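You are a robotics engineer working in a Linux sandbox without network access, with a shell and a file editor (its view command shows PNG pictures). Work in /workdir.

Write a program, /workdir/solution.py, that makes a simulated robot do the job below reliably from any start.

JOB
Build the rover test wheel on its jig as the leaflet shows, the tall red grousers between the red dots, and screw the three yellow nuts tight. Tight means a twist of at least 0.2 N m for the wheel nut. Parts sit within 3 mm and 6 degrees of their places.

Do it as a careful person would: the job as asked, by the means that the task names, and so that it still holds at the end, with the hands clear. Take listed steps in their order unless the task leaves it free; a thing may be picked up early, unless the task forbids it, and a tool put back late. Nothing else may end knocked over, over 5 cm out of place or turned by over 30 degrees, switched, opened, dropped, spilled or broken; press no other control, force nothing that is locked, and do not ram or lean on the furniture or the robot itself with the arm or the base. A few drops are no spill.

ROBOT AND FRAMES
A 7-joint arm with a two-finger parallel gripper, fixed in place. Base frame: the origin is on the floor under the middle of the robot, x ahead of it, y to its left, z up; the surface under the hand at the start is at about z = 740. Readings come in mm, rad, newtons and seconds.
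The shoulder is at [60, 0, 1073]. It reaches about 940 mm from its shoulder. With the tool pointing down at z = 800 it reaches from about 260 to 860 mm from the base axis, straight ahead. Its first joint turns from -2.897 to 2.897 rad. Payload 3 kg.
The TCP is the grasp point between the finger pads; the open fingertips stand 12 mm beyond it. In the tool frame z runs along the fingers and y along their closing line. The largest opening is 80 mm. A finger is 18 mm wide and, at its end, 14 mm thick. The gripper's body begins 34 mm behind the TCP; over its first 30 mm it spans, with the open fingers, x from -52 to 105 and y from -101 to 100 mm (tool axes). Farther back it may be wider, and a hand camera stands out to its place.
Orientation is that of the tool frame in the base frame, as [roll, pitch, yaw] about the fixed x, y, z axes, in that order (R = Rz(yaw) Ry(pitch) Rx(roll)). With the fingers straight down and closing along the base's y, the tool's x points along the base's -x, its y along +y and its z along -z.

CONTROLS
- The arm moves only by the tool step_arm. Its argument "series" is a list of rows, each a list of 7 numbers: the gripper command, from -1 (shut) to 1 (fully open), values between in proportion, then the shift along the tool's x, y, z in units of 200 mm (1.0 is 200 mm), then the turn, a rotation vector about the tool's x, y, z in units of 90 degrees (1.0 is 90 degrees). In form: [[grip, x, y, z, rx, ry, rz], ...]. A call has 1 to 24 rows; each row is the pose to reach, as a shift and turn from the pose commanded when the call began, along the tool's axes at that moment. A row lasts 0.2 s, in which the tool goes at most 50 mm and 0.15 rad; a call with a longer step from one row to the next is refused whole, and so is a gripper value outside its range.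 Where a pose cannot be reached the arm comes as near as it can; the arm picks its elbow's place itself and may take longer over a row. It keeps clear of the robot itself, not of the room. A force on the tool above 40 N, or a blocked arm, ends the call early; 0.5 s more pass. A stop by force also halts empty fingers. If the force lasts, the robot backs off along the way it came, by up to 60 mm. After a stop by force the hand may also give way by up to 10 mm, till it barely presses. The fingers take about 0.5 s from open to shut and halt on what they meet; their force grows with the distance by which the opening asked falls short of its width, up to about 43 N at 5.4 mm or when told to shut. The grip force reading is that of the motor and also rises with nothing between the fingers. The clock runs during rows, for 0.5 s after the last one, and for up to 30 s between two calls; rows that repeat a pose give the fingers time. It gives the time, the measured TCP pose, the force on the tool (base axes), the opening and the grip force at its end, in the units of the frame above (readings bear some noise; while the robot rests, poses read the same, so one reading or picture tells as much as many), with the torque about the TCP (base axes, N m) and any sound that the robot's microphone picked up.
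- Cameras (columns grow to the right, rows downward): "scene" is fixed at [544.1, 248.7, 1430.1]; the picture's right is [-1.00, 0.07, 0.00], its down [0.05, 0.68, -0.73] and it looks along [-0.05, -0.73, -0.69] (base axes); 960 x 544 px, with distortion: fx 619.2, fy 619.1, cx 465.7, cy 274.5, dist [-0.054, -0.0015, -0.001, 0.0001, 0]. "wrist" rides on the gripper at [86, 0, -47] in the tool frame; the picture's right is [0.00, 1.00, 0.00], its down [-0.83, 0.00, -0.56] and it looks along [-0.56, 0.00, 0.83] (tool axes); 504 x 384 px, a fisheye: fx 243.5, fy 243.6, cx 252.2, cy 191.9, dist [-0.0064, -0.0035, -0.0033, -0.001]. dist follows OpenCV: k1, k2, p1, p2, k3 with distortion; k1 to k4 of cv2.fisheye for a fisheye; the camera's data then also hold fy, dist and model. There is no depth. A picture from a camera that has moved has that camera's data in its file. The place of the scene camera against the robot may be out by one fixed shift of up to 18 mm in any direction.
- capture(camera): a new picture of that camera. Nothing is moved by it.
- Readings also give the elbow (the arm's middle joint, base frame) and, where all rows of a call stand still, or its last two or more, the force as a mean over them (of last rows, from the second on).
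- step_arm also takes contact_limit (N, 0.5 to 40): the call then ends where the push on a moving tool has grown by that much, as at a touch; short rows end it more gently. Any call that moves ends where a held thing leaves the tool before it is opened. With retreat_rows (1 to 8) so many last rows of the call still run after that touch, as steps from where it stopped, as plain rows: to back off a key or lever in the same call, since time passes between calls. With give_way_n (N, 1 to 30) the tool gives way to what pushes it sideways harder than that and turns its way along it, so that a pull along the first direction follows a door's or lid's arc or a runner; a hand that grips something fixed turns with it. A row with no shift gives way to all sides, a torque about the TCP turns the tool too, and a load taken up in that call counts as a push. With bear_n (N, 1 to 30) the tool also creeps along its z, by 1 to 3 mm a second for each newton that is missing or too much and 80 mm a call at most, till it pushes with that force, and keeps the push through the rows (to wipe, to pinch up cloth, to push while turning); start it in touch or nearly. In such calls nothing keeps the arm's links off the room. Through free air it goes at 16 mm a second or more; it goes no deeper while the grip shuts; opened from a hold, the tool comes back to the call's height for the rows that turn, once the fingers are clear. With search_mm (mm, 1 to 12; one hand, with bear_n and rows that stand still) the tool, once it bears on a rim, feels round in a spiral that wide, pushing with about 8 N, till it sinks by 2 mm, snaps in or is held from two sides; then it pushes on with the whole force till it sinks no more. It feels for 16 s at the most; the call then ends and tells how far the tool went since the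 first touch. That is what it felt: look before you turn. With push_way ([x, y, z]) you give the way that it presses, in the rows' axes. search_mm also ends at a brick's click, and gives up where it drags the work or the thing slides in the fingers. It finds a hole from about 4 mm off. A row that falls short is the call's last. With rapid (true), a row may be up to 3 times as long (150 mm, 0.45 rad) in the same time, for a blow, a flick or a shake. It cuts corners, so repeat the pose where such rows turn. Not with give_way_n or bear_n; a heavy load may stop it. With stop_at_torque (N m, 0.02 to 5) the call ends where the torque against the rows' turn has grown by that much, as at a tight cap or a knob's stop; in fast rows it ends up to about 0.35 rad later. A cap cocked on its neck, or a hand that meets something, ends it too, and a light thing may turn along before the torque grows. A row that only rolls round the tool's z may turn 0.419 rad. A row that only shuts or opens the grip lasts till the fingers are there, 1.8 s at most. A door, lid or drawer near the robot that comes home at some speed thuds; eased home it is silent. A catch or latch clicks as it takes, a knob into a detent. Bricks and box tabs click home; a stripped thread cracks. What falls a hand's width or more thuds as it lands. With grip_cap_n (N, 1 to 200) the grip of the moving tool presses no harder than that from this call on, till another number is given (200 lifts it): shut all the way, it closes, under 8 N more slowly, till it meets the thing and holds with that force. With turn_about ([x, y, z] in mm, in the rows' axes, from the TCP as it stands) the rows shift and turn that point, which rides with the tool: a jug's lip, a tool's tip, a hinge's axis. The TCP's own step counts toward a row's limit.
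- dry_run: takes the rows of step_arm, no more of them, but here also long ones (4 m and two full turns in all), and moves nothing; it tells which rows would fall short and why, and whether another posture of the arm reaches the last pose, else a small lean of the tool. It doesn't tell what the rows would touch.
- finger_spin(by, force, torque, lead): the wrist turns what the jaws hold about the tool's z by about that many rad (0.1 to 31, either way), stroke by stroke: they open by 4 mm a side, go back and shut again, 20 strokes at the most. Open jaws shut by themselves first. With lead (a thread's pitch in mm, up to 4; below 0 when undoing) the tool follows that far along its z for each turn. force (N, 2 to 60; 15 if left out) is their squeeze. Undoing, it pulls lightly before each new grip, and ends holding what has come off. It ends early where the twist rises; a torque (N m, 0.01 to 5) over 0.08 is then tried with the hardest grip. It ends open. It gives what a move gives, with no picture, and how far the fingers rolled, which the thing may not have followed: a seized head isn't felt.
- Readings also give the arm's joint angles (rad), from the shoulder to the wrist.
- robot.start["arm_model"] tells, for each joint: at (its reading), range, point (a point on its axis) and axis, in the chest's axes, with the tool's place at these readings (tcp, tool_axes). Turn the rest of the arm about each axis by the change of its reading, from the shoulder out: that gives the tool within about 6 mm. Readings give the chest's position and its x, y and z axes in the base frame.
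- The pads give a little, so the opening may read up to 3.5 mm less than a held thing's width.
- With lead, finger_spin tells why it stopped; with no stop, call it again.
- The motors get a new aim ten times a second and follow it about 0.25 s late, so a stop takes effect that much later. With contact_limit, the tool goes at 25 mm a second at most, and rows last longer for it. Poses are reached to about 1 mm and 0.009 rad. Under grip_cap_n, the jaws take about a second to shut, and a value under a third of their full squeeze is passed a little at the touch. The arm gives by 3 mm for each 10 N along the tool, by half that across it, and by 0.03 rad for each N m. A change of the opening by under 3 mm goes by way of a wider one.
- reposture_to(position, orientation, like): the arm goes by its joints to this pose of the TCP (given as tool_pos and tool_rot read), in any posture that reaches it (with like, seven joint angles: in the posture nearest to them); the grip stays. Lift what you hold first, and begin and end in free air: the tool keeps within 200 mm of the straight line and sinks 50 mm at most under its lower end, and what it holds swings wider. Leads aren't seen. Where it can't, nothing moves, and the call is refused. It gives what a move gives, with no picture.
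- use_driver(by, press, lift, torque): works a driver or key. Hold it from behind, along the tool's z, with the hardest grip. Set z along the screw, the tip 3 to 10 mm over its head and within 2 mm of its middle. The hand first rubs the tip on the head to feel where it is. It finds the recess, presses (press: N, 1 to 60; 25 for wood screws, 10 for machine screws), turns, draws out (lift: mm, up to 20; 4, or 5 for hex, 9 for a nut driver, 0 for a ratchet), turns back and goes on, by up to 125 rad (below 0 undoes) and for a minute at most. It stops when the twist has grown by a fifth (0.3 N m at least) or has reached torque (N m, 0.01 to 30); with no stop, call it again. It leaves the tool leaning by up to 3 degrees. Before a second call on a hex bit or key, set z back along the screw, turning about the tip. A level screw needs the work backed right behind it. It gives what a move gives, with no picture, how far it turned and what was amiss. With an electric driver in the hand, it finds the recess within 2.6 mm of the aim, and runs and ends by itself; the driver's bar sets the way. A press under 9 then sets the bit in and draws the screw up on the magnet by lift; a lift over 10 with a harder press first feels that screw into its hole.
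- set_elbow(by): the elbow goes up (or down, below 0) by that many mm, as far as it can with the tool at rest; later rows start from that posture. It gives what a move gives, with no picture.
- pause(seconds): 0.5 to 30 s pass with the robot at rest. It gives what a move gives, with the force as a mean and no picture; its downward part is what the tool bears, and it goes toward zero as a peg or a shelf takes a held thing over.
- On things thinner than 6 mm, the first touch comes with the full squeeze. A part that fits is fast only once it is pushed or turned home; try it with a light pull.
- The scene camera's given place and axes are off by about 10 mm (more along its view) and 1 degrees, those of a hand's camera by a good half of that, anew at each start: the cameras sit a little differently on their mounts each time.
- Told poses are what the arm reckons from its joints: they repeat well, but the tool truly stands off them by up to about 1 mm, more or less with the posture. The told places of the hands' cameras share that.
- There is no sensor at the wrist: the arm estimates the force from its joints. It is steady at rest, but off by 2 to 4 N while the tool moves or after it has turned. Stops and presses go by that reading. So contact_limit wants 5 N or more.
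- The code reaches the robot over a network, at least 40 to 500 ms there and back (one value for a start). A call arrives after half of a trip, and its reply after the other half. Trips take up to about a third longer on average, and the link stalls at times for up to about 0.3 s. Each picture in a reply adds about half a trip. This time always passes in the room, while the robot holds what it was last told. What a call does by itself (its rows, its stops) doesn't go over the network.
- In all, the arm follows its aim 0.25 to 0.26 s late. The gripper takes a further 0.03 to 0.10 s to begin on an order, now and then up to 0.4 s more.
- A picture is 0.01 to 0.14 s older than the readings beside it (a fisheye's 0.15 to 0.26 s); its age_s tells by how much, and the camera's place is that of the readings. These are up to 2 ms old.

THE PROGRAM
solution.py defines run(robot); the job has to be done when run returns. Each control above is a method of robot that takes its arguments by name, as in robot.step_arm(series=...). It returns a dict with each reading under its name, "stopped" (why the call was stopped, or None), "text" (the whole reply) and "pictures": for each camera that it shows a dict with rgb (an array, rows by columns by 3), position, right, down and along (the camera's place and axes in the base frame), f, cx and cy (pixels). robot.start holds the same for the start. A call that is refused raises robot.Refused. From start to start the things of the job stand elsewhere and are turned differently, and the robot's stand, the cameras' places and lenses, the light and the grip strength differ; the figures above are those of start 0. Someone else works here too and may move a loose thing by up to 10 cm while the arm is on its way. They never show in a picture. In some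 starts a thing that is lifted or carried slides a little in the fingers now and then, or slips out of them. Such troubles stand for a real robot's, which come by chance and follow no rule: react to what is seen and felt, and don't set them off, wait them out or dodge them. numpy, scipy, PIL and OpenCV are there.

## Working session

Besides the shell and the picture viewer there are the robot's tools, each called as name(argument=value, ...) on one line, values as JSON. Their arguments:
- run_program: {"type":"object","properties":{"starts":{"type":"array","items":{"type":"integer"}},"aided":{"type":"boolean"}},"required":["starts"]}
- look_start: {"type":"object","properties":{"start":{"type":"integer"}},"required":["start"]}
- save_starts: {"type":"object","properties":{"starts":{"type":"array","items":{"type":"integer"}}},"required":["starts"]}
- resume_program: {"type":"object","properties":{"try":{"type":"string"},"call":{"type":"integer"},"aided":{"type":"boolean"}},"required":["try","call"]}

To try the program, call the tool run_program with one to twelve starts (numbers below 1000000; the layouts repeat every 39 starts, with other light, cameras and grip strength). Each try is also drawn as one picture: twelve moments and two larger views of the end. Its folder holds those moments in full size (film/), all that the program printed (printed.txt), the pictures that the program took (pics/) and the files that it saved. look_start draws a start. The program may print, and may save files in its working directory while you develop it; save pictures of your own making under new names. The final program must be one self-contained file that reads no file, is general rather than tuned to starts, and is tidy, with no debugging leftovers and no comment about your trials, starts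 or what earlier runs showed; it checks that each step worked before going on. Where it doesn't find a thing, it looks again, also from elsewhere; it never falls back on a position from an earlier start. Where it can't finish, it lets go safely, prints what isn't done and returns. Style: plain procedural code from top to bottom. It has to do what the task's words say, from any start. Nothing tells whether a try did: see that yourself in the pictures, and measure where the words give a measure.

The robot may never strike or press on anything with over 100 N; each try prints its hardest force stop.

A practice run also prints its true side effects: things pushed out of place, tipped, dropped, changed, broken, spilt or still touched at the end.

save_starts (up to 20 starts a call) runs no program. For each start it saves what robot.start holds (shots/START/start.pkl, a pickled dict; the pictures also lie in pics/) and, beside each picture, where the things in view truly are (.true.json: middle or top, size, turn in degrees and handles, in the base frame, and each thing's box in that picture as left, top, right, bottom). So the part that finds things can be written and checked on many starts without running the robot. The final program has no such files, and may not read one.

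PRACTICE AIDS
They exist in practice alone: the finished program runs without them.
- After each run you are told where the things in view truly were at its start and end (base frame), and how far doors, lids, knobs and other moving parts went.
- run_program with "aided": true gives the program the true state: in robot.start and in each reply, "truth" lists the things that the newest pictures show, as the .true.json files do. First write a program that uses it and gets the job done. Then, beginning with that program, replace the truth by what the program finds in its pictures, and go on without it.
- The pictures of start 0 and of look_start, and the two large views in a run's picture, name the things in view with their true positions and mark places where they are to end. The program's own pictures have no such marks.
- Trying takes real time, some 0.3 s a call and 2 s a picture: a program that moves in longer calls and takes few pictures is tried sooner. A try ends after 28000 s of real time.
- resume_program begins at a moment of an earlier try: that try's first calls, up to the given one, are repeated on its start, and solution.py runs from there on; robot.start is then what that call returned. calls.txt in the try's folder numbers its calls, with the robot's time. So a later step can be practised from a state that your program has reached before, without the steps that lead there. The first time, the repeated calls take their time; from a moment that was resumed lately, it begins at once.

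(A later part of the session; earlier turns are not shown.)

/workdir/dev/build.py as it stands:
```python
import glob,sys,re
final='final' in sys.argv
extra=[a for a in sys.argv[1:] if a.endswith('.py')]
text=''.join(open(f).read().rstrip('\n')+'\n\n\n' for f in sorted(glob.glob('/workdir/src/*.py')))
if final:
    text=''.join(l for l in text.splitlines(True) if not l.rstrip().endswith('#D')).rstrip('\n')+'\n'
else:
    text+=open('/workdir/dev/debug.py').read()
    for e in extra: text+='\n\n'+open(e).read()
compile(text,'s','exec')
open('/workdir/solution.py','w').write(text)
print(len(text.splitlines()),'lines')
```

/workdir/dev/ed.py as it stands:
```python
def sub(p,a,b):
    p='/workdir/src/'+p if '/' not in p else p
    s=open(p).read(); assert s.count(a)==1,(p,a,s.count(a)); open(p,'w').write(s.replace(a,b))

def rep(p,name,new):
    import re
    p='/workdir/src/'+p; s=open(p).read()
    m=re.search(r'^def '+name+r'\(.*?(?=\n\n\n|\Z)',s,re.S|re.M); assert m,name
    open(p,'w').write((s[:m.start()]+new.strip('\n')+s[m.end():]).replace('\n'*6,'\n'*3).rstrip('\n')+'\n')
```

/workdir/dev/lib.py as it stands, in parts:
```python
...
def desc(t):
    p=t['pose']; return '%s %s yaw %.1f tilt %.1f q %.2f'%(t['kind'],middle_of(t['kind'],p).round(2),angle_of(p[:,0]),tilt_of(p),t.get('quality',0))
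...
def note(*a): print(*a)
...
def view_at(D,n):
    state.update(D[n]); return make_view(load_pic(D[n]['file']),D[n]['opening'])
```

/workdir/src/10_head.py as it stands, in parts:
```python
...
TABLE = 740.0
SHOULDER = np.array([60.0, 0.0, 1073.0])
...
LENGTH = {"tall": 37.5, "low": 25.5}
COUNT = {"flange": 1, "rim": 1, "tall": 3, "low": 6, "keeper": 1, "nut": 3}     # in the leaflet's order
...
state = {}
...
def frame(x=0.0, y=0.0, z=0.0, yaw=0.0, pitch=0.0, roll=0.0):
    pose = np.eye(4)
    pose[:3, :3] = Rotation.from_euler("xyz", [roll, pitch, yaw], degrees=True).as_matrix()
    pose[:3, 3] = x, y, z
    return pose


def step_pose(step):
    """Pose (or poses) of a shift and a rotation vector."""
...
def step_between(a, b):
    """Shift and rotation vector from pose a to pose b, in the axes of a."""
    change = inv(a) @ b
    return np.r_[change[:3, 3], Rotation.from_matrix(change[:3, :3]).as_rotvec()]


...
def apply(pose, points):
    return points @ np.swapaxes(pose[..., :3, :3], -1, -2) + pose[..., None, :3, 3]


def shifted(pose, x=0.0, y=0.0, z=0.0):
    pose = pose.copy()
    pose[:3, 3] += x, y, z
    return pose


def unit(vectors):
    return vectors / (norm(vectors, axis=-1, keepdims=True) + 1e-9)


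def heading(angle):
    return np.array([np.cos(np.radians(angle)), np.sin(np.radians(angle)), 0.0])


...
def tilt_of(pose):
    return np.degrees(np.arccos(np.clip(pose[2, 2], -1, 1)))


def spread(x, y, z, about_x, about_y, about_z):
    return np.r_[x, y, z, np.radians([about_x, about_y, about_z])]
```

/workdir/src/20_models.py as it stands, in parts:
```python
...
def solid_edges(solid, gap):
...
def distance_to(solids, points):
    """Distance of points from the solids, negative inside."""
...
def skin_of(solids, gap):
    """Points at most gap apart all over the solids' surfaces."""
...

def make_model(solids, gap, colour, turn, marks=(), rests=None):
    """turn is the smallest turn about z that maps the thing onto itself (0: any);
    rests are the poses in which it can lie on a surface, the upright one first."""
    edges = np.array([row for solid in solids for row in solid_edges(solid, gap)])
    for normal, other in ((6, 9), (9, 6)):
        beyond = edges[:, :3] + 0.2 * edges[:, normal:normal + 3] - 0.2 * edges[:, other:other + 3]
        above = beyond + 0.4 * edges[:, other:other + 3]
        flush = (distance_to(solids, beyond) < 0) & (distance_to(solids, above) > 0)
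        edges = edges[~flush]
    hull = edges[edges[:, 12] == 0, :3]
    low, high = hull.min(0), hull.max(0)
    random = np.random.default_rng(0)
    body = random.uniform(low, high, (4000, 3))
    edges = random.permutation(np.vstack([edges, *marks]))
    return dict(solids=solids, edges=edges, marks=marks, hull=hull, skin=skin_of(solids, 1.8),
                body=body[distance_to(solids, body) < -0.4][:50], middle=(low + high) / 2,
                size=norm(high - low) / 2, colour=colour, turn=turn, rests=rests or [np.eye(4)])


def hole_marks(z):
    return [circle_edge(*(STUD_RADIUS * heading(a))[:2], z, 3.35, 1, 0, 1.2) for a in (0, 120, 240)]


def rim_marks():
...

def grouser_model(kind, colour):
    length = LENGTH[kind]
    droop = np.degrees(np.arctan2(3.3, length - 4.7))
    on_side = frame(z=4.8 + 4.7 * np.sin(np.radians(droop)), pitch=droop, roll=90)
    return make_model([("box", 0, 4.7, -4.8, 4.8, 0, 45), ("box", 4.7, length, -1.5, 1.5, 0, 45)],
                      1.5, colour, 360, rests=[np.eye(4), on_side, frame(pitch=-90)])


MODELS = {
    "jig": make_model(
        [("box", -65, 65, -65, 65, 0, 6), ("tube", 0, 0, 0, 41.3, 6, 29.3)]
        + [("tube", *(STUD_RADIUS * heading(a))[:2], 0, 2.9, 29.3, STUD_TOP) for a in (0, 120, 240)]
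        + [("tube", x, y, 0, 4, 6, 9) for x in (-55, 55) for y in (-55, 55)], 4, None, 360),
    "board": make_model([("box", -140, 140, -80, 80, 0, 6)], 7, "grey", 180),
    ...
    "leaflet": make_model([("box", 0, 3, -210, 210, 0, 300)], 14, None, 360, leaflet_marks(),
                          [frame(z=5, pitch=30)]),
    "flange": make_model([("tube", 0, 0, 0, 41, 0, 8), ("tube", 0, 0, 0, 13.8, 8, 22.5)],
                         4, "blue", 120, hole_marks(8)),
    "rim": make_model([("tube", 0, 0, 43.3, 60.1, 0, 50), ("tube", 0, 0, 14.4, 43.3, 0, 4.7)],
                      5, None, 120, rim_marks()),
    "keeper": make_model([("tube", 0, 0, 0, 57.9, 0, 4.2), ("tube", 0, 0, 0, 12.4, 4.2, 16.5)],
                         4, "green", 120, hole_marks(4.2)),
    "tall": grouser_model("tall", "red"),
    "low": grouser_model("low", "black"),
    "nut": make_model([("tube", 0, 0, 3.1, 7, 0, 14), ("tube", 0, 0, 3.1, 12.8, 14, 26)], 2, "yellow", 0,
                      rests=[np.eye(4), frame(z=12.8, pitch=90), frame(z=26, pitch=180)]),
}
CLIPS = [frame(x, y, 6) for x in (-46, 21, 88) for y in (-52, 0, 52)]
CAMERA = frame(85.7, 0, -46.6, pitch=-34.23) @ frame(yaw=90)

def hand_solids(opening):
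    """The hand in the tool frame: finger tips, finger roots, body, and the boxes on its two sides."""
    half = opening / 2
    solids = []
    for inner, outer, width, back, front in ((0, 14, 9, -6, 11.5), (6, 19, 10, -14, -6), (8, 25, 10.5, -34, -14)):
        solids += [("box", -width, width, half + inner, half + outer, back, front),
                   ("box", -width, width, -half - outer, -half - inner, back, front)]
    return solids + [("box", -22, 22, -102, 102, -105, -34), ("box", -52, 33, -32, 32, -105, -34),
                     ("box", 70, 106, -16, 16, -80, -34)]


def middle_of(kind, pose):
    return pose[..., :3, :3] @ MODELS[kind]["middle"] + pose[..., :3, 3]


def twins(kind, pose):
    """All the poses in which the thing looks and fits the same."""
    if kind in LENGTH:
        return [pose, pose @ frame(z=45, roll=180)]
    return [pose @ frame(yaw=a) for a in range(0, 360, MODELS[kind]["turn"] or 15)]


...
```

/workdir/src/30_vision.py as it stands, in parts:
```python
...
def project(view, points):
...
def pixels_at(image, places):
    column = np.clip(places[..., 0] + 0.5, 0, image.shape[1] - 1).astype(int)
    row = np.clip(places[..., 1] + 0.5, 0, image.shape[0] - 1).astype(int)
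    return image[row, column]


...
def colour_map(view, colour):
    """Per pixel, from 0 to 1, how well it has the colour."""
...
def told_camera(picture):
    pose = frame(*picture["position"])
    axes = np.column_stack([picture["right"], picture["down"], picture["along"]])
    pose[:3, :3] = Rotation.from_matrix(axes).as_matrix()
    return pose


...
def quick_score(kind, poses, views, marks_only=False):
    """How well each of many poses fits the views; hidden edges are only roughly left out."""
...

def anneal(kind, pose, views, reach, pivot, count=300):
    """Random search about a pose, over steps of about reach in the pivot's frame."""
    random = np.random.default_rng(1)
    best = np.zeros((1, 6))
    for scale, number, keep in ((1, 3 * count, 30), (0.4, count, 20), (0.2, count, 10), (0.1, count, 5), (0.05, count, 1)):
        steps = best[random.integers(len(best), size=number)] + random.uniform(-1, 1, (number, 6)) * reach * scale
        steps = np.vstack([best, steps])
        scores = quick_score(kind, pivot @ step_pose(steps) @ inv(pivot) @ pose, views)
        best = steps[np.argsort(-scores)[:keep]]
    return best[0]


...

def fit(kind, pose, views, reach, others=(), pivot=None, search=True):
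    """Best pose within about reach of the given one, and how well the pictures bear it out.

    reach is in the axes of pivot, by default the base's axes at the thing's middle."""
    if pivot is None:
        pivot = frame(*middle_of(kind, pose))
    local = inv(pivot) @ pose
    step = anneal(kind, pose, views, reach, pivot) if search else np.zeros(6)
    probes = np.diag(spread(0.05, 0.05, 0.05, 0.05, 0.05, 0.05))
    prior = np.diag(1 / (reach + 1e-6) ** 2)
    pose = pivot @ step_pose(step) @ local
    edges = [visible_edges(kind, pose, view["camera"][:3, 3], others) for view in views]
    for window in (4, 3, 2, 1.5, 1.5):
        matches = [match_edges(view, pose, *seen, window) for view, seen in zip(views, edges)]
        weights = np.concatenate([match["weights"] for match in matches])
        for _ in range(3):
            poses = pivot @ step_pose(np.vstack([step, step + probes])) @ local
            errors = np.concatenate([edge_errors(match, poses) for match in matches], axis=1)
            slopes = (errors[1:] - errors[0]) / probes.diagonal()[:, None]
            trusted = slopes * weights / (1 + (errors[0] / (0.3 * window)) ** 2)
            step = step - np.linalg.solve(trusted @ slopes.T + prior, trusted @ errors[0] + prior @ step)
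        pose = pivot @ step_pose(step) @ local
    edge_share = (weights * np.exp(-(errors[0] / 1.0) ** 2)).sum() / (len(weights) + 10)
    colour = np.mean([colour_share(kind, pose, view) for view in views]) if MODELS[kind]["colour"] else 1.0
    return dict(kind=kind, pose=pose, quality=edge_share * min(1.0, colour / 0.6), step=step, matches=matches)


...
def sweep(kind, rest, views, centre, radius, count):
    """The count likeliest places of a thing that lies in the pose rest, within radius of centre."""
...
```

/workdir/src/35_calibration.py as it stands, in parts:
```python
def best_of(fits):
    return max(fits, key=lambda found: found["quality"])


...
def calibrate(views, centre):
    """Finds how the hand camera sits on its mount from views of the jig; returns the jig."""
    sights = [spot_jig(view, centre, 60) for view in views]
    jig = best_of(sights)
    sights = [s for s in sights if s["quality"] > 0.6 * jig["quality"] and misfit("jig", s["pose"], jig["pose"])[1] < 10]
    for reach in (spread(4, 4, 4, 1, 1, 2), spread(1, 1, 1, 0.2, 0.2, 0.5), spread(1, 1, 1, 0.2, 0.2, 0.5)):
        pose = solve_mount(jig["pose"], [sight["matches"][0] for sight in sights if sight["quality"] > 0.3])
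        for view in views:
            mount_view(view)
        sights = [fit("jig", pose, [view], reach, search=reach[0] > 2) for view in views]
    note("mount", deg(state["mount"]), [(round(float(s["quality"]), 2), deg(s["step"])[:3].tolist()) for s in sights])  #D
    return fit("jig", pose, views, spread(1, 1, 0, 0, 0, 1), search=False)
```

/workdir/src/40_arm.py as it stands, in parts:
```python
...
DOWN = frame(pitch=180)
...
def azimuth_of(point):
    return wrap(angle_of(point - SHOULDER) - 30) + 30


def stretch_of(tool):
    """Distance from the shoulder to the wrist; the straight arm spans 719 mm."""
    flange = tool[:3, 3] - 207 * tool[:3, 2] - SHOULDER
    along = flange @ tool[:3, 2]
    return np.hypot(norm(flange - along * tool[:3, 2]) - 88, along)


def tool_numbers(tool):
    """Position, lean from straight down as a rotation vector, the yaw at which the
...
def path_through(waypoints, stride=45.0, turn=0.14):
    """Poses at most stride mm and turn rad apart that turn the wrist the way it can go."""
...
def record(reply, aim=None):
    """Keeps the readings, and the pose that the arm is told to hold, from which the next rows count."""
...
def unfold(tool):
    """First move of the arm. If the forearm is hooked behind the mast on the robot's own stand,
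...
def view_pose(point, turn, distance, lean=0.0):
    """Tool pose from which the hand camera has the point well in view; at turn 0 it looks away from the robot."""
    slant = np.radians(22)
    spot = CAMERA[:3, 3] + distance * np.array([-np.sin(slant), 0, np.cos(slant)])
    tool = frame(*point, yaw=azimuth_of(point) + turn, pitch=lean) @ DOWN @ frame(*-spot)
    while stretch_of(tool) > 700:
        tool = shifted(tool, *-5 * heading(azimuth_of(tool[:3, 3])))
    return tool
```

```bash
cd /workdir && cat > dev/x_dry.py <<'E'
def run(robot):
    mounted = told_camera(robot.start["pictures"]["wrist"]) @ inv(CAMERA)
    state.update(robot=robot, grip=30.0, mount=np.zeros(6), things=[], held=None,
                 camera_shift=mounted[:3, 3] - robot.start["tool_pos"])
    record(robot.start)
    note('RANGE', [j['range'] for j in robot.start['arm_model']['joints']] if 'joints' in robot.start['arm_model'] else robot.start['arm_model'])
    def pose(r, a, side, z, h):
        a = np.radians(a); h = h + 20
        zz = np.sin(a) * heading(h) - np.cos(a) * np.array([0, 0, 1])
        xx = side * (np.cos(a) * heading(h) + np.sin(a) * np.array([0, 0, 1]))
        T = frame(*(SHOULDER + r * heading(20))[:2], z)
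        T[:3, :3] = np.column_stack([xx, np.cross(zz, xx), zz])
        return T
    unfold(pose(600, 0, -1, 950, 0))
    for r in (400, 470, 540, 610, 680):
        for h in (0, 45, 90, 135, 180, -135, -90, -45):
            for a in (30, 45, 60):
                for side in (-1, 1):
                    if side < 0 and a > 45: continue
                    T = pose(r, a, side, 775, h)
                    steps = [step_between(state['aim'], p) for p in path_through([state['aim'], T], 60, 0.25)]
                    rows = [[float(v) for v in (0, *s[:3] / 200, *s[3:] / (np.pi / 2))] for s in steps]
                    try:
                        t = robot.dry_run(series=rows)['text']
                    except robot.Refused as e:
                        t = 'REF ' + str(e)
                    note('DRY', r, h, a, side, round(stretch_of(T)), round(tool_numbers(T)[7]), '|', t.replace('\n', ' ')[:400])
E
python3 dev/build.py dev/x_dry.py
```

```text
1312 lines
```

run_program(starts=[1])

```text
start 1: the program ran to its end; ended at 67 s after 202 calls; force stops 0; side effects: none; picture: runs/021_start1/film.png
truly, at the start (base frame, mm): hub flange middle [610.0, 564.0, 752.0], turned 41.0 degrees; slotted rim middle [271.0, 321.0, 765.0], turned -58.0 degrees; tall grouser middle [660.0, 325.0, 768.0], turned 57.0 degrees; low grouser middle [613.0, 349.0, 768.0], turned 57.0 degrees; low grouser middle [700.0, 291.0, 768.0], turned 57.0 degrees; tall grouser middle [740.0, 352.0, 768.0], turned 57.0 degrees; low grouser middle [650.0, 405.0, 768.0], turned 57.0 degrees; low grouser middle [693.0, 376.0, 768.0], turned 57.0 degrees; tall grouser middle [690.0, 465.0, 768.0], turned 57.0 degrees; low grouser middle [730.0, 432.0, 768.0], turned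 57.0 degrees; low grouser middle [774.0, 403.0, 768.0], turned 57.0 degrees; keeper disc middle [380.0, 562.0, 748.0], turned -109.0 degrees; wheel nut middle [566.0, 314.0, 759.0], turned 68.0 degrees; wheel nut middle [618.0, 261.0, 759.0], turned 147.0 degrees; wheel nut middle [664.0, 231.0, 759.0], turned 147.0 degrees
truly, at the end (base frame, mm): hub flange middle [610.0, 564.0, 752.0], turned 41.0 degrees; slotted rim middle [271.0, 321.0, 765.0], turned -58.0 degrees; tall grouser middle [660.0, 325.0, 768.0], turned 57.0 degrees; low grouser middle [613.0, 349.0, 768.0], turned 57.0 degrees; low grouser middle [700.0, 291.0, 768.0], turned 57.0 degrees; tall grouser middle [740.0, 352.0, 768.0], turned 57.0 degrees; low grouser middle [650.0, 405.0, 768.0], turned 57.0 degrees; low grouser middle [693.0, 376.0, 768.0], turned 57.0 degrees; tall grouser middle [690.0, 465.0, 768.0], turned 57.0 degrees; low grouser middle [730.0, 432.0, 768.0], turned 57.0 degrees; low grouser middle [774.0, 403.0, 768.0], turned 57.0 degrees; keeper disc middle [380.0, 562.0, 748.0], turned -109.0 degrees; wheel nut middle [566.0, 314.0, 759.0], turned 68.0 degrees; wheel nut middle [618.0, 261.0, 759.0], turned 147.0 degrees; wheel nut middle [664.0, 231.0, 759.0], turned 147.0 degrees; sample tin middle [712.0, 139.0, 757.0], turned -38.0 degrees
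```

```bash
cd /workdir && grep -a RANGE runs/021_start1/log.txt | cut -c1-500; grep -a DRY runs/021_start1/log.txt | sed 's/.*| //' | sed -E 's/[0-9.-]+/N/g' | cut -c1-150 | sort | uniq -c | sort -rn | head; grep -a DRY runs/021_start1/log.txt | grep -a short | sed -E 's/^\[[^]]*\] DRY//' | awk '$5<712' | cut -c1-220 | head -50
```

```text
[0 0.0 0] RANGE {'at': [1.06116, -0.11554, -0.00017, 2.15758, -0.00017, 1.09956, 1.06099], 'range': [[-2.86234, 2.86234], [-1.72788, 1.72788], [-2.86234, 2.86234], [0.10472, 3.03687], [-2.86234, 2.86234], [-0.57596, 3.12414], [-3.64774, 2.07694]], 'point': [[60.0, 0.0, 0.0], [60.0, 0.0, 0.0], [42.2, -31.8, 313.9], [82.2, 39.7, 323.4], [267.4, 371.1, 222.6], [267.4, 371.1, 222.6], [310.4, 447.9, 115.6]], 'axis': [[0.0, 0.0, 1.0], [-0.873, 0.4878, 0.0], [-0.0562, -0.1006, 0.9933], [-0.8729, 0.4879
    163 every row is in reach
      9 would fall short: row N (row N: joint N, N at its end (N is at the shoulder); short by N mm and N rad; another posture of the arm reaches the last pos
      5 would fall short: row N (row N: the arm is stretched; short by N mm and N rad; no clear posture reaches the last pose from here; it does with the tool
      4 would fall short: row N, N, N (row N: joint N, N at its end (N is at the shoulder); short by N mm and N rad; another posture of the arm reaches the la
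      4 would fall short: row N, N (row N: joint N, N at its end (N is at the shoulder); short by N mm and N rad; another posture of the arm reaches the last 
      3 would fall short: row N (row N: joint N at its end (N is at the shoulder); short by N mm and N rad; another posture of the arm reaches the last pose)
      2 would fall short: row N, N, N (row N: joint N at its end (N is at the shoulder); short by N mm and N rad; no clear posture reaches the last pose from 
      2 would fall short: row N, N (row N: the arm is stretched; short by N mm and N rad; no clear posture reaches the last pose from here; it does with the t
      2 would fall short: row N (row N: joint N at its end (N is at the shoulder); short by N mm and N rad; no clear posture reaches the last pose from here; 
      1 would fall short: row N, N, N, N (row N: joint N, N at its end (N is at the shoulder); short by N mm and N rad; no clear posture reaches the last pose
 400 0 45 1 287 132 | would fall short: row 16 (row 16: joint 2, 7 at its end (1 is at the shoulder); short by 4.0 mm and 1.623 rad; no clear posture reaches the last pose from here; it does with the tool turned by [0.17
 400 0 60 1 290 132 | would fall short: row 15, 16, 17 (row 15: joint 5 at its end (1 is at the shoulder); short by 16.0 mm and 0.209 rad; no clear posture reaches the last pose from here; it does with the tool turned by
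 400 180 30 -1 434 132 | would fall short: row 15 (row 15: joint 2, 7 at its end (1 is at the shoulder); short by 2.0 mm and 0.192 rad; another posture of the arm reaches the last pose)
 400 180 45 -1 492 132 | would fall short: row 16 (row 16: joint 2, 7 at its end (1 is at the shoulder); short by 2.0 mm and 0.209 rad; another posture of the arm reaches the last pose)
 400 -135 30 -1 407 168 | would fall short: row 15, 16 (row 15: joint 2, 7 at its end (1 is at the shoulder); short by 1.0 mm and 0.227 rad; another posture of the arm reaches the last pose)
 400 -135 45 -1 455 165 | would fall short: row 16, 17 (row 16: joint 2, 7 at its end (1 is at the shoulder); short by 1.0 mm and 0.297 rad; another posture of the arm reaches the last pose)
 470 0 45 1 338 132 | would fall short: row 16 (row 16: joint 6 at its end (1 is at the shoulder); short by 3.0 mm and 0.995 rad; another posture of the arm reaches the last pose)
 470 0 60 1 355 132 | would fall short: row 15, 16, 17 (row 15: joint 5 at its end (1 is at the shoulder); short by 6.0 mm and 0.087 rad; no clear posture reaches the last pose from here; it does with the tool turned by 
 470 180 30 -1 503 132 | would fall short: row 15 (row 15: joint 2, 7 at its end (1 is at the shoulder); short by 1.0 mm and 0.279 rad; another posture of the arm reaches the last pose)
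 470 180 45 -1 561 132 | would fall short: row 16 (row 16: joint 2, 7 at its end (1 is at the shoulder); short by 2.0 mm and 0.314 rad; another posture of the arm reaches the last pose)
 470 -135 30 -1 475 169 | would fall short: row 15, 16 (row 15: joint 2, 7 at its end (1 is at the shoulder); short by 1.0 mm and 0.262 rad; another posture of the arm reaches the last pose)
 470 -135 45 -1 522 167 | would fall short: row 16, 17, 18 (row 16: joint 2, 7 at its end (1 is at the shoulder); short by 2.0 mm and 0.332 rad; another posture of the arm reaches the last pose)
 540 0 45 1 394 132 | would fall short: row 16 (row 16: joint 6 at its end (1 is at the shoulder); short by 2.0 mm and 0.768 rad; another posture of the arm reaches the last pose)
 540 0 60 1 417 132 | would fall short: row 16, 17 (row 16: joint 5 at its end (1 is at the shoulder); short by 10.0 mm and 0.175 rad; no clear posture reaches the last pose from here; it does with the tool turned by [0.
 540 180 30 -1 572 132 | would fall short: row 15 (row 15: joint 2, 7 at its end (1 is at the shoulder); short by 2.0 mm and 0.384 rad; another posture of the arm reaches the last pose)
 540 180 45 -1 631 132 | would fall short: row 16 (row 16: joint 2, 7 at its end (1 is at the shoulder); short by 2.0 mm and 0.419 rad; another posture of the arm reaches the last pose)
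 540 -135 30 -1 543 170 | would fall short: row 15, 16 (row 15: joint 2, 7 at its end (1 is at the shoulder); short by 2.0 mm and 0.314 rad; another posture of the arm reaches the last pose)
 540 -135 45 -1 589 168 | would fall short: row 16, 17, 18 (row 16: joint 2, 7 at its end (1 is at the shoulder); short by 1.0 mm and 0.384 rad; another posture of the arm reaches the last pose)
 610 0 45 1 455 132 | would fall short: row 16 (row 16: joint 6, 7 at its end (1 is at the shoulder); short by 3.0 mm and 0.454 rad; another posture of the arm reaches the last pose)
 610 0 60 1 472 132 | would fall short: row 17 (row 17: joint 6 at its end (1 is at the shoulder); short by 3.0 mm and 0.803 rad; no clear posture reaches the last pose from here; it does with the tool turned by [0.122, 
 610 180 30 -1 642 132 | would fall short: row 15 (row 15: joint 2, 7 at its end (1 is at the shoulder); short by 3.0 mm and 0.489 rad; another posture of the arm reaches the last pose)
 610 180 45 -1 700 132 | would fall short: row 16 (row 16: joint 2, 7 at its end (1 is at the shoulder); short by 2.0 mm and 0.593 rad; another posture of the arm reaches the last pose)
 610 -135 30 -1 612 171 | would fall short: row 15, 16, 17 (row 15: joint 2, 7 at its end (1 is at the shoulder); short by 2.0 mm and 0.384 rad; another posture of the arm reaches the last pose)
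 610 -135 45 -1 657 169 | would fall short: row 16, 17, 18 (row 16: joint 2, 7 at its end (1 is at the shoulder); short by 1.0 mm and 0.436 rad; another posture of the arm reaches the last pose)
 680 0 60 1 531 132 | would fall short: row 17 (row 17: joint 6 at its end (1 is at the shoulder); short by 1.0 mm and 0.628 rad; no clear posture reaches the last pose from here; it does with the tool turned by [0.122, 
 680 180 30 -1 711 132 | would fall short: row 15 (row 15: joint 7 at its end (1 is at the shoulder); short by 2.0 mm and 0.716 rad; another posture of the arm reaches the last pose)
 680 -135 30 -1 681 171 | would fall short: row 15, 16, 17, 18 (row 15: joint 2, 7 at its end (1 is at the shoulder); short by 2.0 mm and 0.471 rad; another posture of the arm reaches the last pose)
```

```bash
cd /workdir && cp -r src src_019 && python3 - <<'E'
exec(open('dev/ed.py').read())
# ---- models
rep('20_models.py','make_model','''
def make_model(solids, gap, colour, turn, marks=(), rests=(np.eye(4),)):
    """turn is the smallest turn about z that maps the thing onto itself (0: any);
    rests are the ways in which it can lie or lean, the upright one first."""
    edges = np.array([row for solid in solids for row in solid_edges(solid, gap)])
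    for normal, other in ((6, 9), (9, 6)):
        beyond = edges[:, :3] + 0.2 * edges[:, normal:normal + 3] - 0.2 * edges[:, other:other + 3]
        above = beyond + 0.4 * edges[:, other:other + 3]
        flush = (distance_to(solids, beyond) < 0) & (distance_to(solids, above) > 0)
        edges = edges[~flush]
    hull = edges[edges[:, 12] == 0, :3]
    low, high = hull.min(0), hull.max(0)
    random = np.random.default_rng(0)
    body = random.uniform(low, high, (4000, 3))
    edges = random.permutation(np.vstack([edges, *marks]))
    return dict(solids=solids, edges=edges, marks=marks, hull=hull, skin=skin_of(solids, 1.8),
                body=body[distance_to(solids, body) < -0.4][:50], middle=(low + high) / 2,
                size=norm(high - low) / 2, colour=colour, turn=turn,
                rests=[shifted(rest, z=-(hull @ rest[2, :3]).min()) for rest in rests])
''')
rep('20_models.py','grouser_model','''
def grouser_model(kind, colour):
    length = LENGTH[kind]
    droop = np.degrees(np.arctan2(3.3, length - 4.7))
    rests = [np.eye(4)] + [frame(pitch=pitch, roll=90) for pitch in (droop, -90, -10, -30)]
    return make_model([("box", 0, 4.7, -4.8, 4.8, 0, 45), ("box", 4.7, length, -1.5, 1.5, 0, 45)],
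                      1.5, colour, 360, rests=rests)


def tipped(*angles):
    return [frame(pitch=angle) for angle in angles]
''')
sub('20_models.py','[frame(z=5, pitch=30)]','[frame(z=3.5, pitch=30)]')
sub('20_models.py','4, "blue", 120, hole_marks(8)),','4, "blue", 120, hole_marks(8), tipped(0, 15, 35)),')
sub('20_models.py','5, None, 120, rim_marks()),','5, None, 120, rim_marks(), tipped(0, 10, 25)),')
sub('20_models.py','4, "green", 120, hole_marks(4.2)),','4, "green", 120, hole_marks(4.2), tipped(0, 15, 35)),')
sub('20_models.py','''    "nut": make_model([("tube", 0, 0, 3.1, 7, 0, 14), ("tube", 0, 0, 3.1, 12.8, 14, 26)], 2, "yellow", 0,
                      rests=[np.eye(4), frame(z=12.8, pitch=90), frame(z=26, pitch=180)]),''',
'''    "nut": make_model([("tube", 0, 0, 3.1, 6.7, 0, 13.8), ("tube", 0, 0, 3.1, 12.2, 13.8, 25.6)],
                      2, "yellow", 0, rests=tipped(0, 68, 90, 180)),''')
rep('20_models.py','hand_solids','''
def hand_solids(opening):
    """The hand in the tool frame: six boxes of the fingers, then body, wrist, plug and camera."""
    half = opening / 2
    solids = []
    for inner, outer, width, back, front in ((0, 14, 9, -6, 12), (6, 19, 10, -14, -6), (8, 25, 10.5, -34, -14)):
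        solids += [("box", -width, width, half + inner, half + outer, back, front),
                   ("box", -width, width, -half - outer, -half - inner, back, front)]
    return solids + [("box", -22, 22, -102, 102, -105, -34), ("tube", 0, 0, 0, 55, -280, -105),
                     ("box", -52, 33, -32, 32, -105, -44),
                     ("box", 70, 100, -16, 16, -80, -53), ("box", 70, 112, -16, 16, -90, -63)]
''')
sub('30_vision.py','''    if pivot is None:
        pivot = frame(*middle_of(kind, pose))
    local = inv(pivot) @ pose
    step = anneal(kind, pose, views, reach, pivot) if search else np.zeros(6)''','''    if pivot is None:
        pivot = frame(*middle_of(kind, pose))
    local = inv(pivot) @ pose
    step = anneal(kind, pose, views, reach, pivot, effort) if effort else np.zeros(6)''')
sub('30_vision.py','others=(), pivot=None, search=True):','others=(), pivot=None, effort=300):')
sub('30_vision.py','''by default the base's axes at the thing's middle."""''','''by default the base's axes at the thing's middle;
    effort is the size of the random search that goes first."""''')
sub('30_vision.py','reach, pivot, count=300):','reach, pivot, count):')
sub('35_calibration.py','search=reach[0] > 2','effort=300 if reach[0] > 2 else 0')
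sub('35_calibration.py','search=False','effort=0')
# ---- arm
rep('40_arm.py','stretch_of','''
def wrist_of(tool):
    head = tool[:3, 3] - 207 * tool[:3, 2]
    return head + 88 * unit(np.cross(np.cross(tool[:3, 2], SHOULDER - head), tool[:3, 2]))


def stretch_of(tool):
    """Distance from the shoulder to the wrist; the straight arm spans 719 mm."""
    return norm(wrist_of(tool) - SHOULDER)


def drawn_in(tool, stretch):
    """The pose, moved toward the robot as far as it takes to keep within that stretch."""
    while stretch_of(tool) > stretch:
        tool = shifted(tool, *-3 * heading(azimuth_of(tool[:3, 3])))
    return tool
''')
rep('40_arm.py','send','''
def rows_of(steps):
    """One row for each step (a shift and a rotation vector from the present pose)."""
    return [[float(v) for v in (state["grip"] / 40 - 1, *step[:3] / 200, *step[3:] / (np.pi / 2))] for step in steps]


def send(steps, **options):
    return record(state["robot"].step_arm(series=rows_of(steps), **options), state["aim"] @ step_pose(steps[-1]))


def can_reach(*waypoints):
    """Asks the robot whether its joints allow the way through these poses."""
    steps = [step_between(state["aim"], pose) for pose in path_through([state["aim"], *waypoints], 100, 0.7)]
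    try:
        return "fall short" not in state["robot"].dry_run(series=rows_of(steps))["text"]
    except state["robot"].Refused:
        return False
''')
sub('40_arm.py','''    tool = frame(*point, yaw=azimuth_of(point) + turn, pitch=lean) @ DOWN @ frame(*-spot)
    while stretch_of(tool) > 700:
        tool = shifted(tool, *-5 * heading(azimuth_of(tool[:3, 3])))
    return tool''','''    return drawn_in(frame(*point, yaw=azimuth_of(point) + turn, pitch=lean) @ DOWN @ frame(*-spot), 700)''')
E
cat > src/50_stock.py <<'E'
# ---------------------------------------------------------------- finding the things
# state["things"] lists all that is known, each as a dict with kind, pose and,
# once it is part of the wheel, placed.

FOUND = 0.3                 # the least quality of a fit that counts as seeing the thing


def things_of(kind):
    return [thing for thing in state["things"] if thing["kind"] == kind]


def all_but(thing):
    return [other for other in state["things"] if other is not thing]


def jig_pose():
    return things_of("jig")[0]["pose"]


def missing(kind):
    return COUNT.get(kind, 1) - len(things_of(kind))


def views_of(kind, pose, views):
    """The three nearest of the views that show the place."""
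    body = apply(pose, MODELS[kind]["body"])
    shares = [pixels_at(view["free"], project(view, body)).mean() for view in views]
    showing = [view for view, share in zip(views, shares) if share >= 0.7 * max(shares)]
    return sorted(showing, key=lambda view: norm(view["camera"][:3, 3] - body.mean(0)))[:3]


def fit_resting(kind, pose, views, others, effort=300):
    """Fits a thing that rests near the given pose, and finds how its holes and dots are turned."""
    views = views_of(kind, pose, views)
    reach = spread(4, 4, 0.3, 0.1, 0.1, min(300 / MODELS[kind]["size"], 12))
    if kind == "nut" and abs(pose[2, 2]) > 0.99:
        reach[5] = 0
    found = fit(kind, pose, views, reach, others, effort=effort)
    if MODELS[kind]["turn"] == 120:
        poses = np.array([found["pose"] @ frame(yaw=yaw) for yaw in range(-60, 60)])
        pose = poses[quick_score(kind, poses, views, marks_only=True).argmax()]
        found = fit(kind, pose, views, reach, others, effort=0)
    return found


def level_at(points):
    """Height of what a thing rests on at these points: the table, the board or the foot of the jig."""
    under = np.atleast_2d(points) * [1, 1, 0] + [0, 0, TABLE + 3]
    gaps = [distance_to(MODELS[plate["kind"]]["solids"], apply(inv(plate["pose"]), under))
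            for plate in things_of("board") + things_of("jig")]
    return TABLE + 6 * (np.min(gaps, axis=0) < -2)


def gap_under(kind, pose):
    points = apply(pose, MODELS[kind]["hull"])
    return (points[:, 2] - level_at(points)).min()


def fit_leaning(kind, pose, views, others):
    """Like fit_resting, but the thing may be propped up by something."""
    flat = fit_resting(kind, pose, views, others, effort=60)
    pose = fit(kind, flat["pose"], views, spread(2, 2, 4, 9, 9, 4), others, effort=100)["pose"]
    gap = gap_under(kind, pose)
    propped = fit_resting(kind, shifted(pose, z=-gap if gap < 2 else 0), views, others, effort=0)
    is_flat = gap_under(kind, flat["pose"]) > -1 and flat["quality"] > 0.9 * propped["quality"]
    return flat if is_flat else propped


def overlaps(thing, other):
    body = apply(inv(other["pose"]) @ thing["pose"], MODELS[thing["kind"]]["body"])
    return other["kind"] != "clip" and (distance_to(MODELS[other["kind"]]["solids"], body) < 0).mean() > 0.25


def is_new(found, quality):
    return found["quality"] > quality and not any(overlaps(found, other) for other in state["things"])


def add_best(kind, fits):
    """Takes the best of the fits into the known things, as long as things of the kind are missing."""
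    for found in sorted(fits, key=lambda found: -found["quality"]):
        if missing(kind) and found["kind"] == kind and is_new(found, FOUND):
            state["things"].append(dict(kind=kind, pose=found["pose"], placed=False))
            note("found", desc(found))  #D


def search(kind, views, centre, radius):
    """Looks for the missing things of a kind, upright on the table or on the board."""
    if not missing(kind):
        return
    poses = [pose for height in ((0, 6) if MODELS[kind]["size"] < 40 else (0,)) for pose in
             sweep(kind, shifted(MODELS[kind]["rests"][0], z=height), views, centre, radius, missing(kind) + 1)
             if kind not in COUNT or level_at(middle_of(kind, pose))[0] == TABLE + height]
    add_best(kind, [fit_resting(kind, pose, views, state["things"]) for pose in poses])


def search_clips(views):
    """Looks for grousers in the clips of the parts board."""
    for board in things_of("board"):
        ways = [pose @ np.array(CLIPS) for pose in twins("board", board["pose"])]
        clips = max(ways, key=lambda poses: sum(quick_score(kind, poses, views).sum() for kind in LENGTH))
        state["things"] += [dict(kind="clip", pose=pose, placed=False) for pose in clips]
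        fits = [best_of(fit_resting(kind, pose, views, state["things"]) for kind in LENGTH) for pose in clips]
        for kind in LENGTH:
            add_best(kind, fits)


def take_stock(views):
    centre = jig_pose()[:3, 3]
    for kind in ("leaflet", "rim", "keeper", "flange", "board"):
        search(kind, views, centre, 400)
    search_clips(views)
    search("nut", views, centre, 400)


def blanked(view, colour):
    """The view without the edges and the colour that the known things account for."""
    known = np.zeros(view["free"].shape, np.uint8)
    for thing in state["things"]:
        may_bear = thing["kind"] in ("jig", "board", "flange", "rim", "keeper")
        places = project(view, apply(thing["pose"], MODELS[thing["kind"]]["hull" if may_bear else "skin"]))
        column, row = np.clip(places + 0.5, 0, np.array(known.shape[::-1]) - 1).astype(int).T
        known[row, column] = 1
    rest = 1 - cv2.dilate(known, np.ones((5, 5), np.uint8))
    tint = {colour: colour_map(view, colour) * rest} if colour else {}
    return dict(view, field=view["field"] * rest[..., None], **tint)


def scour(kind, views, centre, radius, likely):
    """Fits, the best first, of an unknown thing that lies any way up within radius of centre
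    (low down, or on top of the wheel, as centre is) or stands in one of the likely poses."""
    views = [blanked(view, MODELS[kind]["colour"]) for view in views]
    poses = []
    for rest in MODELS[kind]["rests"]:
        aloft = centre[2] - TABLE - middle_of(kind, rest)[2] + np.arange(-12, 13, 6)
        for height in (0, 6) if centre[2] < TABLE + 60 else aloft:
            poses += sweep(kind, shifted(rest, z=height), views, centre, radius, 3 if radius > 30 else 1)
    poses = np.array([fit(kind, pose, views, spread(5, 5, 0, 0, 0, 8), effort=40)["pose"] for pose in poses])
    poses = poses[np.argsort(-quick_score(kind, poses, views))[:6]]
    fits = [fit_leaning(kind, pose, views, state["things"]) for pose in poses]
    fits += [fit_resting(kind, pose, views, state["things"], effort=0)
             for pose in likely if norm((middle_of(kind, pose) - centre)[:2]) < radius]
    return sorted(fits, key=lambda found: -found["quality"])
E
cd dev; cat > t21.py <<'E'
from lib import *
C=pickle.load(open('cases2.pkl','rb'))
for c in C[int(sys.argv[1])::2]:
    kind={'l':'low','t':'tall','w':'nut'}[c['t']['name'][0]]
    views=[view_at(c['D'],n) for n in c['ns']]
    t0=time.time()
    fits=scour(kind,views,np.r_[c['place'][:2],TABLE],150,[])
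    trues=[np.array(t['centre']) for n in c['ns'] for t in c['D'][n]['truth'] if t['name']==c['t']['name']]
    good=[f for f in fits if norm(middle_of(kind,f['pose'])-c['t']['centre'])<15]
    bad=[f for f in fits if min(norm(middle_of(kind,f['pose'])-t) for t in trues)>=15]
    def sh(F):
        if not F: return None
        f=F[0]
        return '%s pitch %.0f tilt %.0f q %.2f'%((middle_of(kind,f['pose'])-c['t']['centre']).round(1),np.degrees(np.arcsin(-f['pose'][2,0])),tilt_of(f['pose']),f['quality'])
    print('%2d'%c['i'],kind,'%.1f'%(time.time()-t0),len(good),sh(good),'| bad',sh(bad),flush=True)
E
export OMP_NUM_THREADS=1; python3 t21.py 0 > /tmp/o0 & python3 t21.py 1 > /tmp/o1; wait; sort -n /tmp/o0 /tmp/o1
```

```text
 0 tall 5.8 5 [-1.1 -0.4  0.3] pitch 6 tilt 89 q 0.58 | bad [ -0.7 -12.1  15.9] pitch -15 tilt 98 q 0.24
 0 tall 5.9 6 [-0.4 -0.1 -0.4] pitch 6 tilt 90 q 0.62 | bad None
 0 tall 5.9 6 [-0.6 -0.1 -0.5] pitch 6 tilt 90 q 0.61 | bad None
 1 low 5.4 3 [-1.1  0.6 -1.6] pitch -8 tilt 91 q 0.48 | bad None
 1 low 5.5 4 [-0.4 -0.2 -1.2] pitch -10 tilt 90 q 0.54 | bad [-7.2 91.3  6.5] pitch -73 tilt 87 q 0.23
 1 low 5.6 4 [-0.3 -0.7 -0.6] pitch -5 tilt 89 q 0.48 | bad [-92.1  66.9  14.3] pitch -74 tilt 98 q 0.24
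 2 low 4.8 3 [-1.4  0.   8.5] pitch -89 tilt 91 q 0.44 | bad None
 2 low 5.4 3 [-3.5  1.9 -0.7] pitch -90 tilt 90 q 0.42 | bad None
 2 low 5.5 2 [-2.6 -0.   6. ] pitch -90 tilt 90 q 0.39 | bad [-146.2   -8.3   -9.5] pitch 9 tilt 90 q 0.17
 3 low 4.9 5 [ 0.2 -0.3 -0.9] pitch 9 tilt 90 q 0.53 | bad [-110.9 -103.8    5.9] pitch 4 tilt 87 q 0.17
 3 low 5.0 4 [ 0.1 -0.3 -0.8] pitch 9 tilt 90 q 0.51 | bad [-111.9 -113.7    5.5] pitch 9 tilt 90 q 0.18
 3 low 5.0 5 [ 0.2 -0.5 -0.5] pitch 8 tilt 91 q 0.52 | bad [-119.1 -114.1    2.9] pitch -10 tilt 90 q 0.17
 4 low 4.9 2 [-3.1  1.  -8.6] pitch 9 tilt 90 q 0.27 | bad [ 111.  -208.     2.5] pitch -84 tilt 94 q 0.31
 4 low 5.1 3 [-3.1  1.6 -8.5] pitch 9 tilt 90 q 0.34 | bad None
 5 tall 5.5 5 [-0.6 -0.2 -0.3] pitch 6 tilt 90 q 0.61 | bad [ -3.5 -10.   16.3] pitch -30 tilt 90 q 0.25
 5 tall 5.5 5 [-1.3 -0.2  0.2] pitch 6 tilt 90 q 0.61 | bad [-4.1 -8.4 16.4] pitch -30 tilt 90 q 0.22
 5 tall 5.6 6 [-1.3 -0.4  0.1] pitch 6 tilt 90 q 0.62 | bad None
 6 low 5.3 4 [ 0.   1.3 -6.4] pitch 3 tilt 88 q 0.34 | bad [-68.1  45.5 -11.6] pitch 9 tilt 90 q 0.13
 6 low 5.4 0 None | bad [-150.9   24.2   -2.1] pitch -10 tilt 90 q 0.29
 7 low 5.4 6 [-0.4 -0.6 -1. ] pitch 9 tilt 90 q 0.61 | bad None
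 7 low 5.5 4 [-1.3 -0.4 -0.2] pitch 6 tilt 91 q 0.63 | bad [65.5 70.3 12.6] pitch -22 tilt 96 q 0.22
 7 low 5.7 4 [-0.7 -1.5  0.1] pitch 8 tilt 88 q 0.55 | bad [90.3 -8.4 15.6] pitch -47 tilt 87 q 0.24
 8 low 5.5 0 None | bad [ 48.5 128.3  -0.2] pitch -49 tilt 90 q 0.26
 8 low 5.5 2 [ 0.4 -7.5 -6.2] pitch -90 tilt 90 q 0.32 | bad [  1.7 -11.8  -9.9] pitch 9 tilt 90 q 0.39
 9 tall 6.0 5 [-0.8  0.3  0.2] pitch 6 tilt 90 q 0.54 | bad [-13.   -0.8  17.7] pitch -84 tilt 85 q 0.35
 9 tall 6.0 6 [1.9 0.2 0.8] pitch 4 tilt 88 q 0.59 | bad None
 9 tall 6.1 6 [-0.2  0.9 -0. ] pitch 6 tilt 90 q 0.57 | bad None
10 nut 3.9 6 [ 0.4 -0.1  0.1] pitch 68 tilt 68 q 0.49 | bad None
10 nut 4.0 6 [ 0.4 -0.1  0.1] pitch 68 tilt 68 q 0.52 | bad None
10 nut 4.2 6 [ 0.3 -1.  -0. ] pitch 68 tilt 68 q 0.41 | bad None
11 low 5.6 3 [ 0.5  0.2 -0.6] pitch -90 tilt 90 q 0.47 | bad [15.3  1.4 -6.9] pitch 17 tilt 88 q 0.24
11 low 5.8 5 [-0.2 -0.1 -0.3] pitch -90 tilt 90 q 0.51 | bad [-144.7 -210.2   -6.1] pitch -10 tilt 90 q 0.26
11 low 5.9 3 [0.1 1.  0.1] pitch -89 tilt 91 q 0.56 | bad [47.2 44.3 -0.1] pitch -10 tilt 90 q 0.25
12 low 5.8 4 [0.9 0.8 0.8] pitch 1 tilt 89 q 0.53 | bad [ 7.8  8.3 11.6] pitch -82 tilt 97 q 0.29
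12 low 5.8 4 [0.9 0.8 0.8] pitch 2 tilt 89 q 0.52 | bad None
12 low 5.9 3 [-0.4  0.1 -1.2] pitch 9 tilt 90 q 0.57 | bad [-36.2  72.7  -0.9] pitch 9 tilt 90 q 0.21
13 tall 6.2 6 [1.  0.9 3.1] pitch -9 tilt 95 q 0.42 | bad None
```

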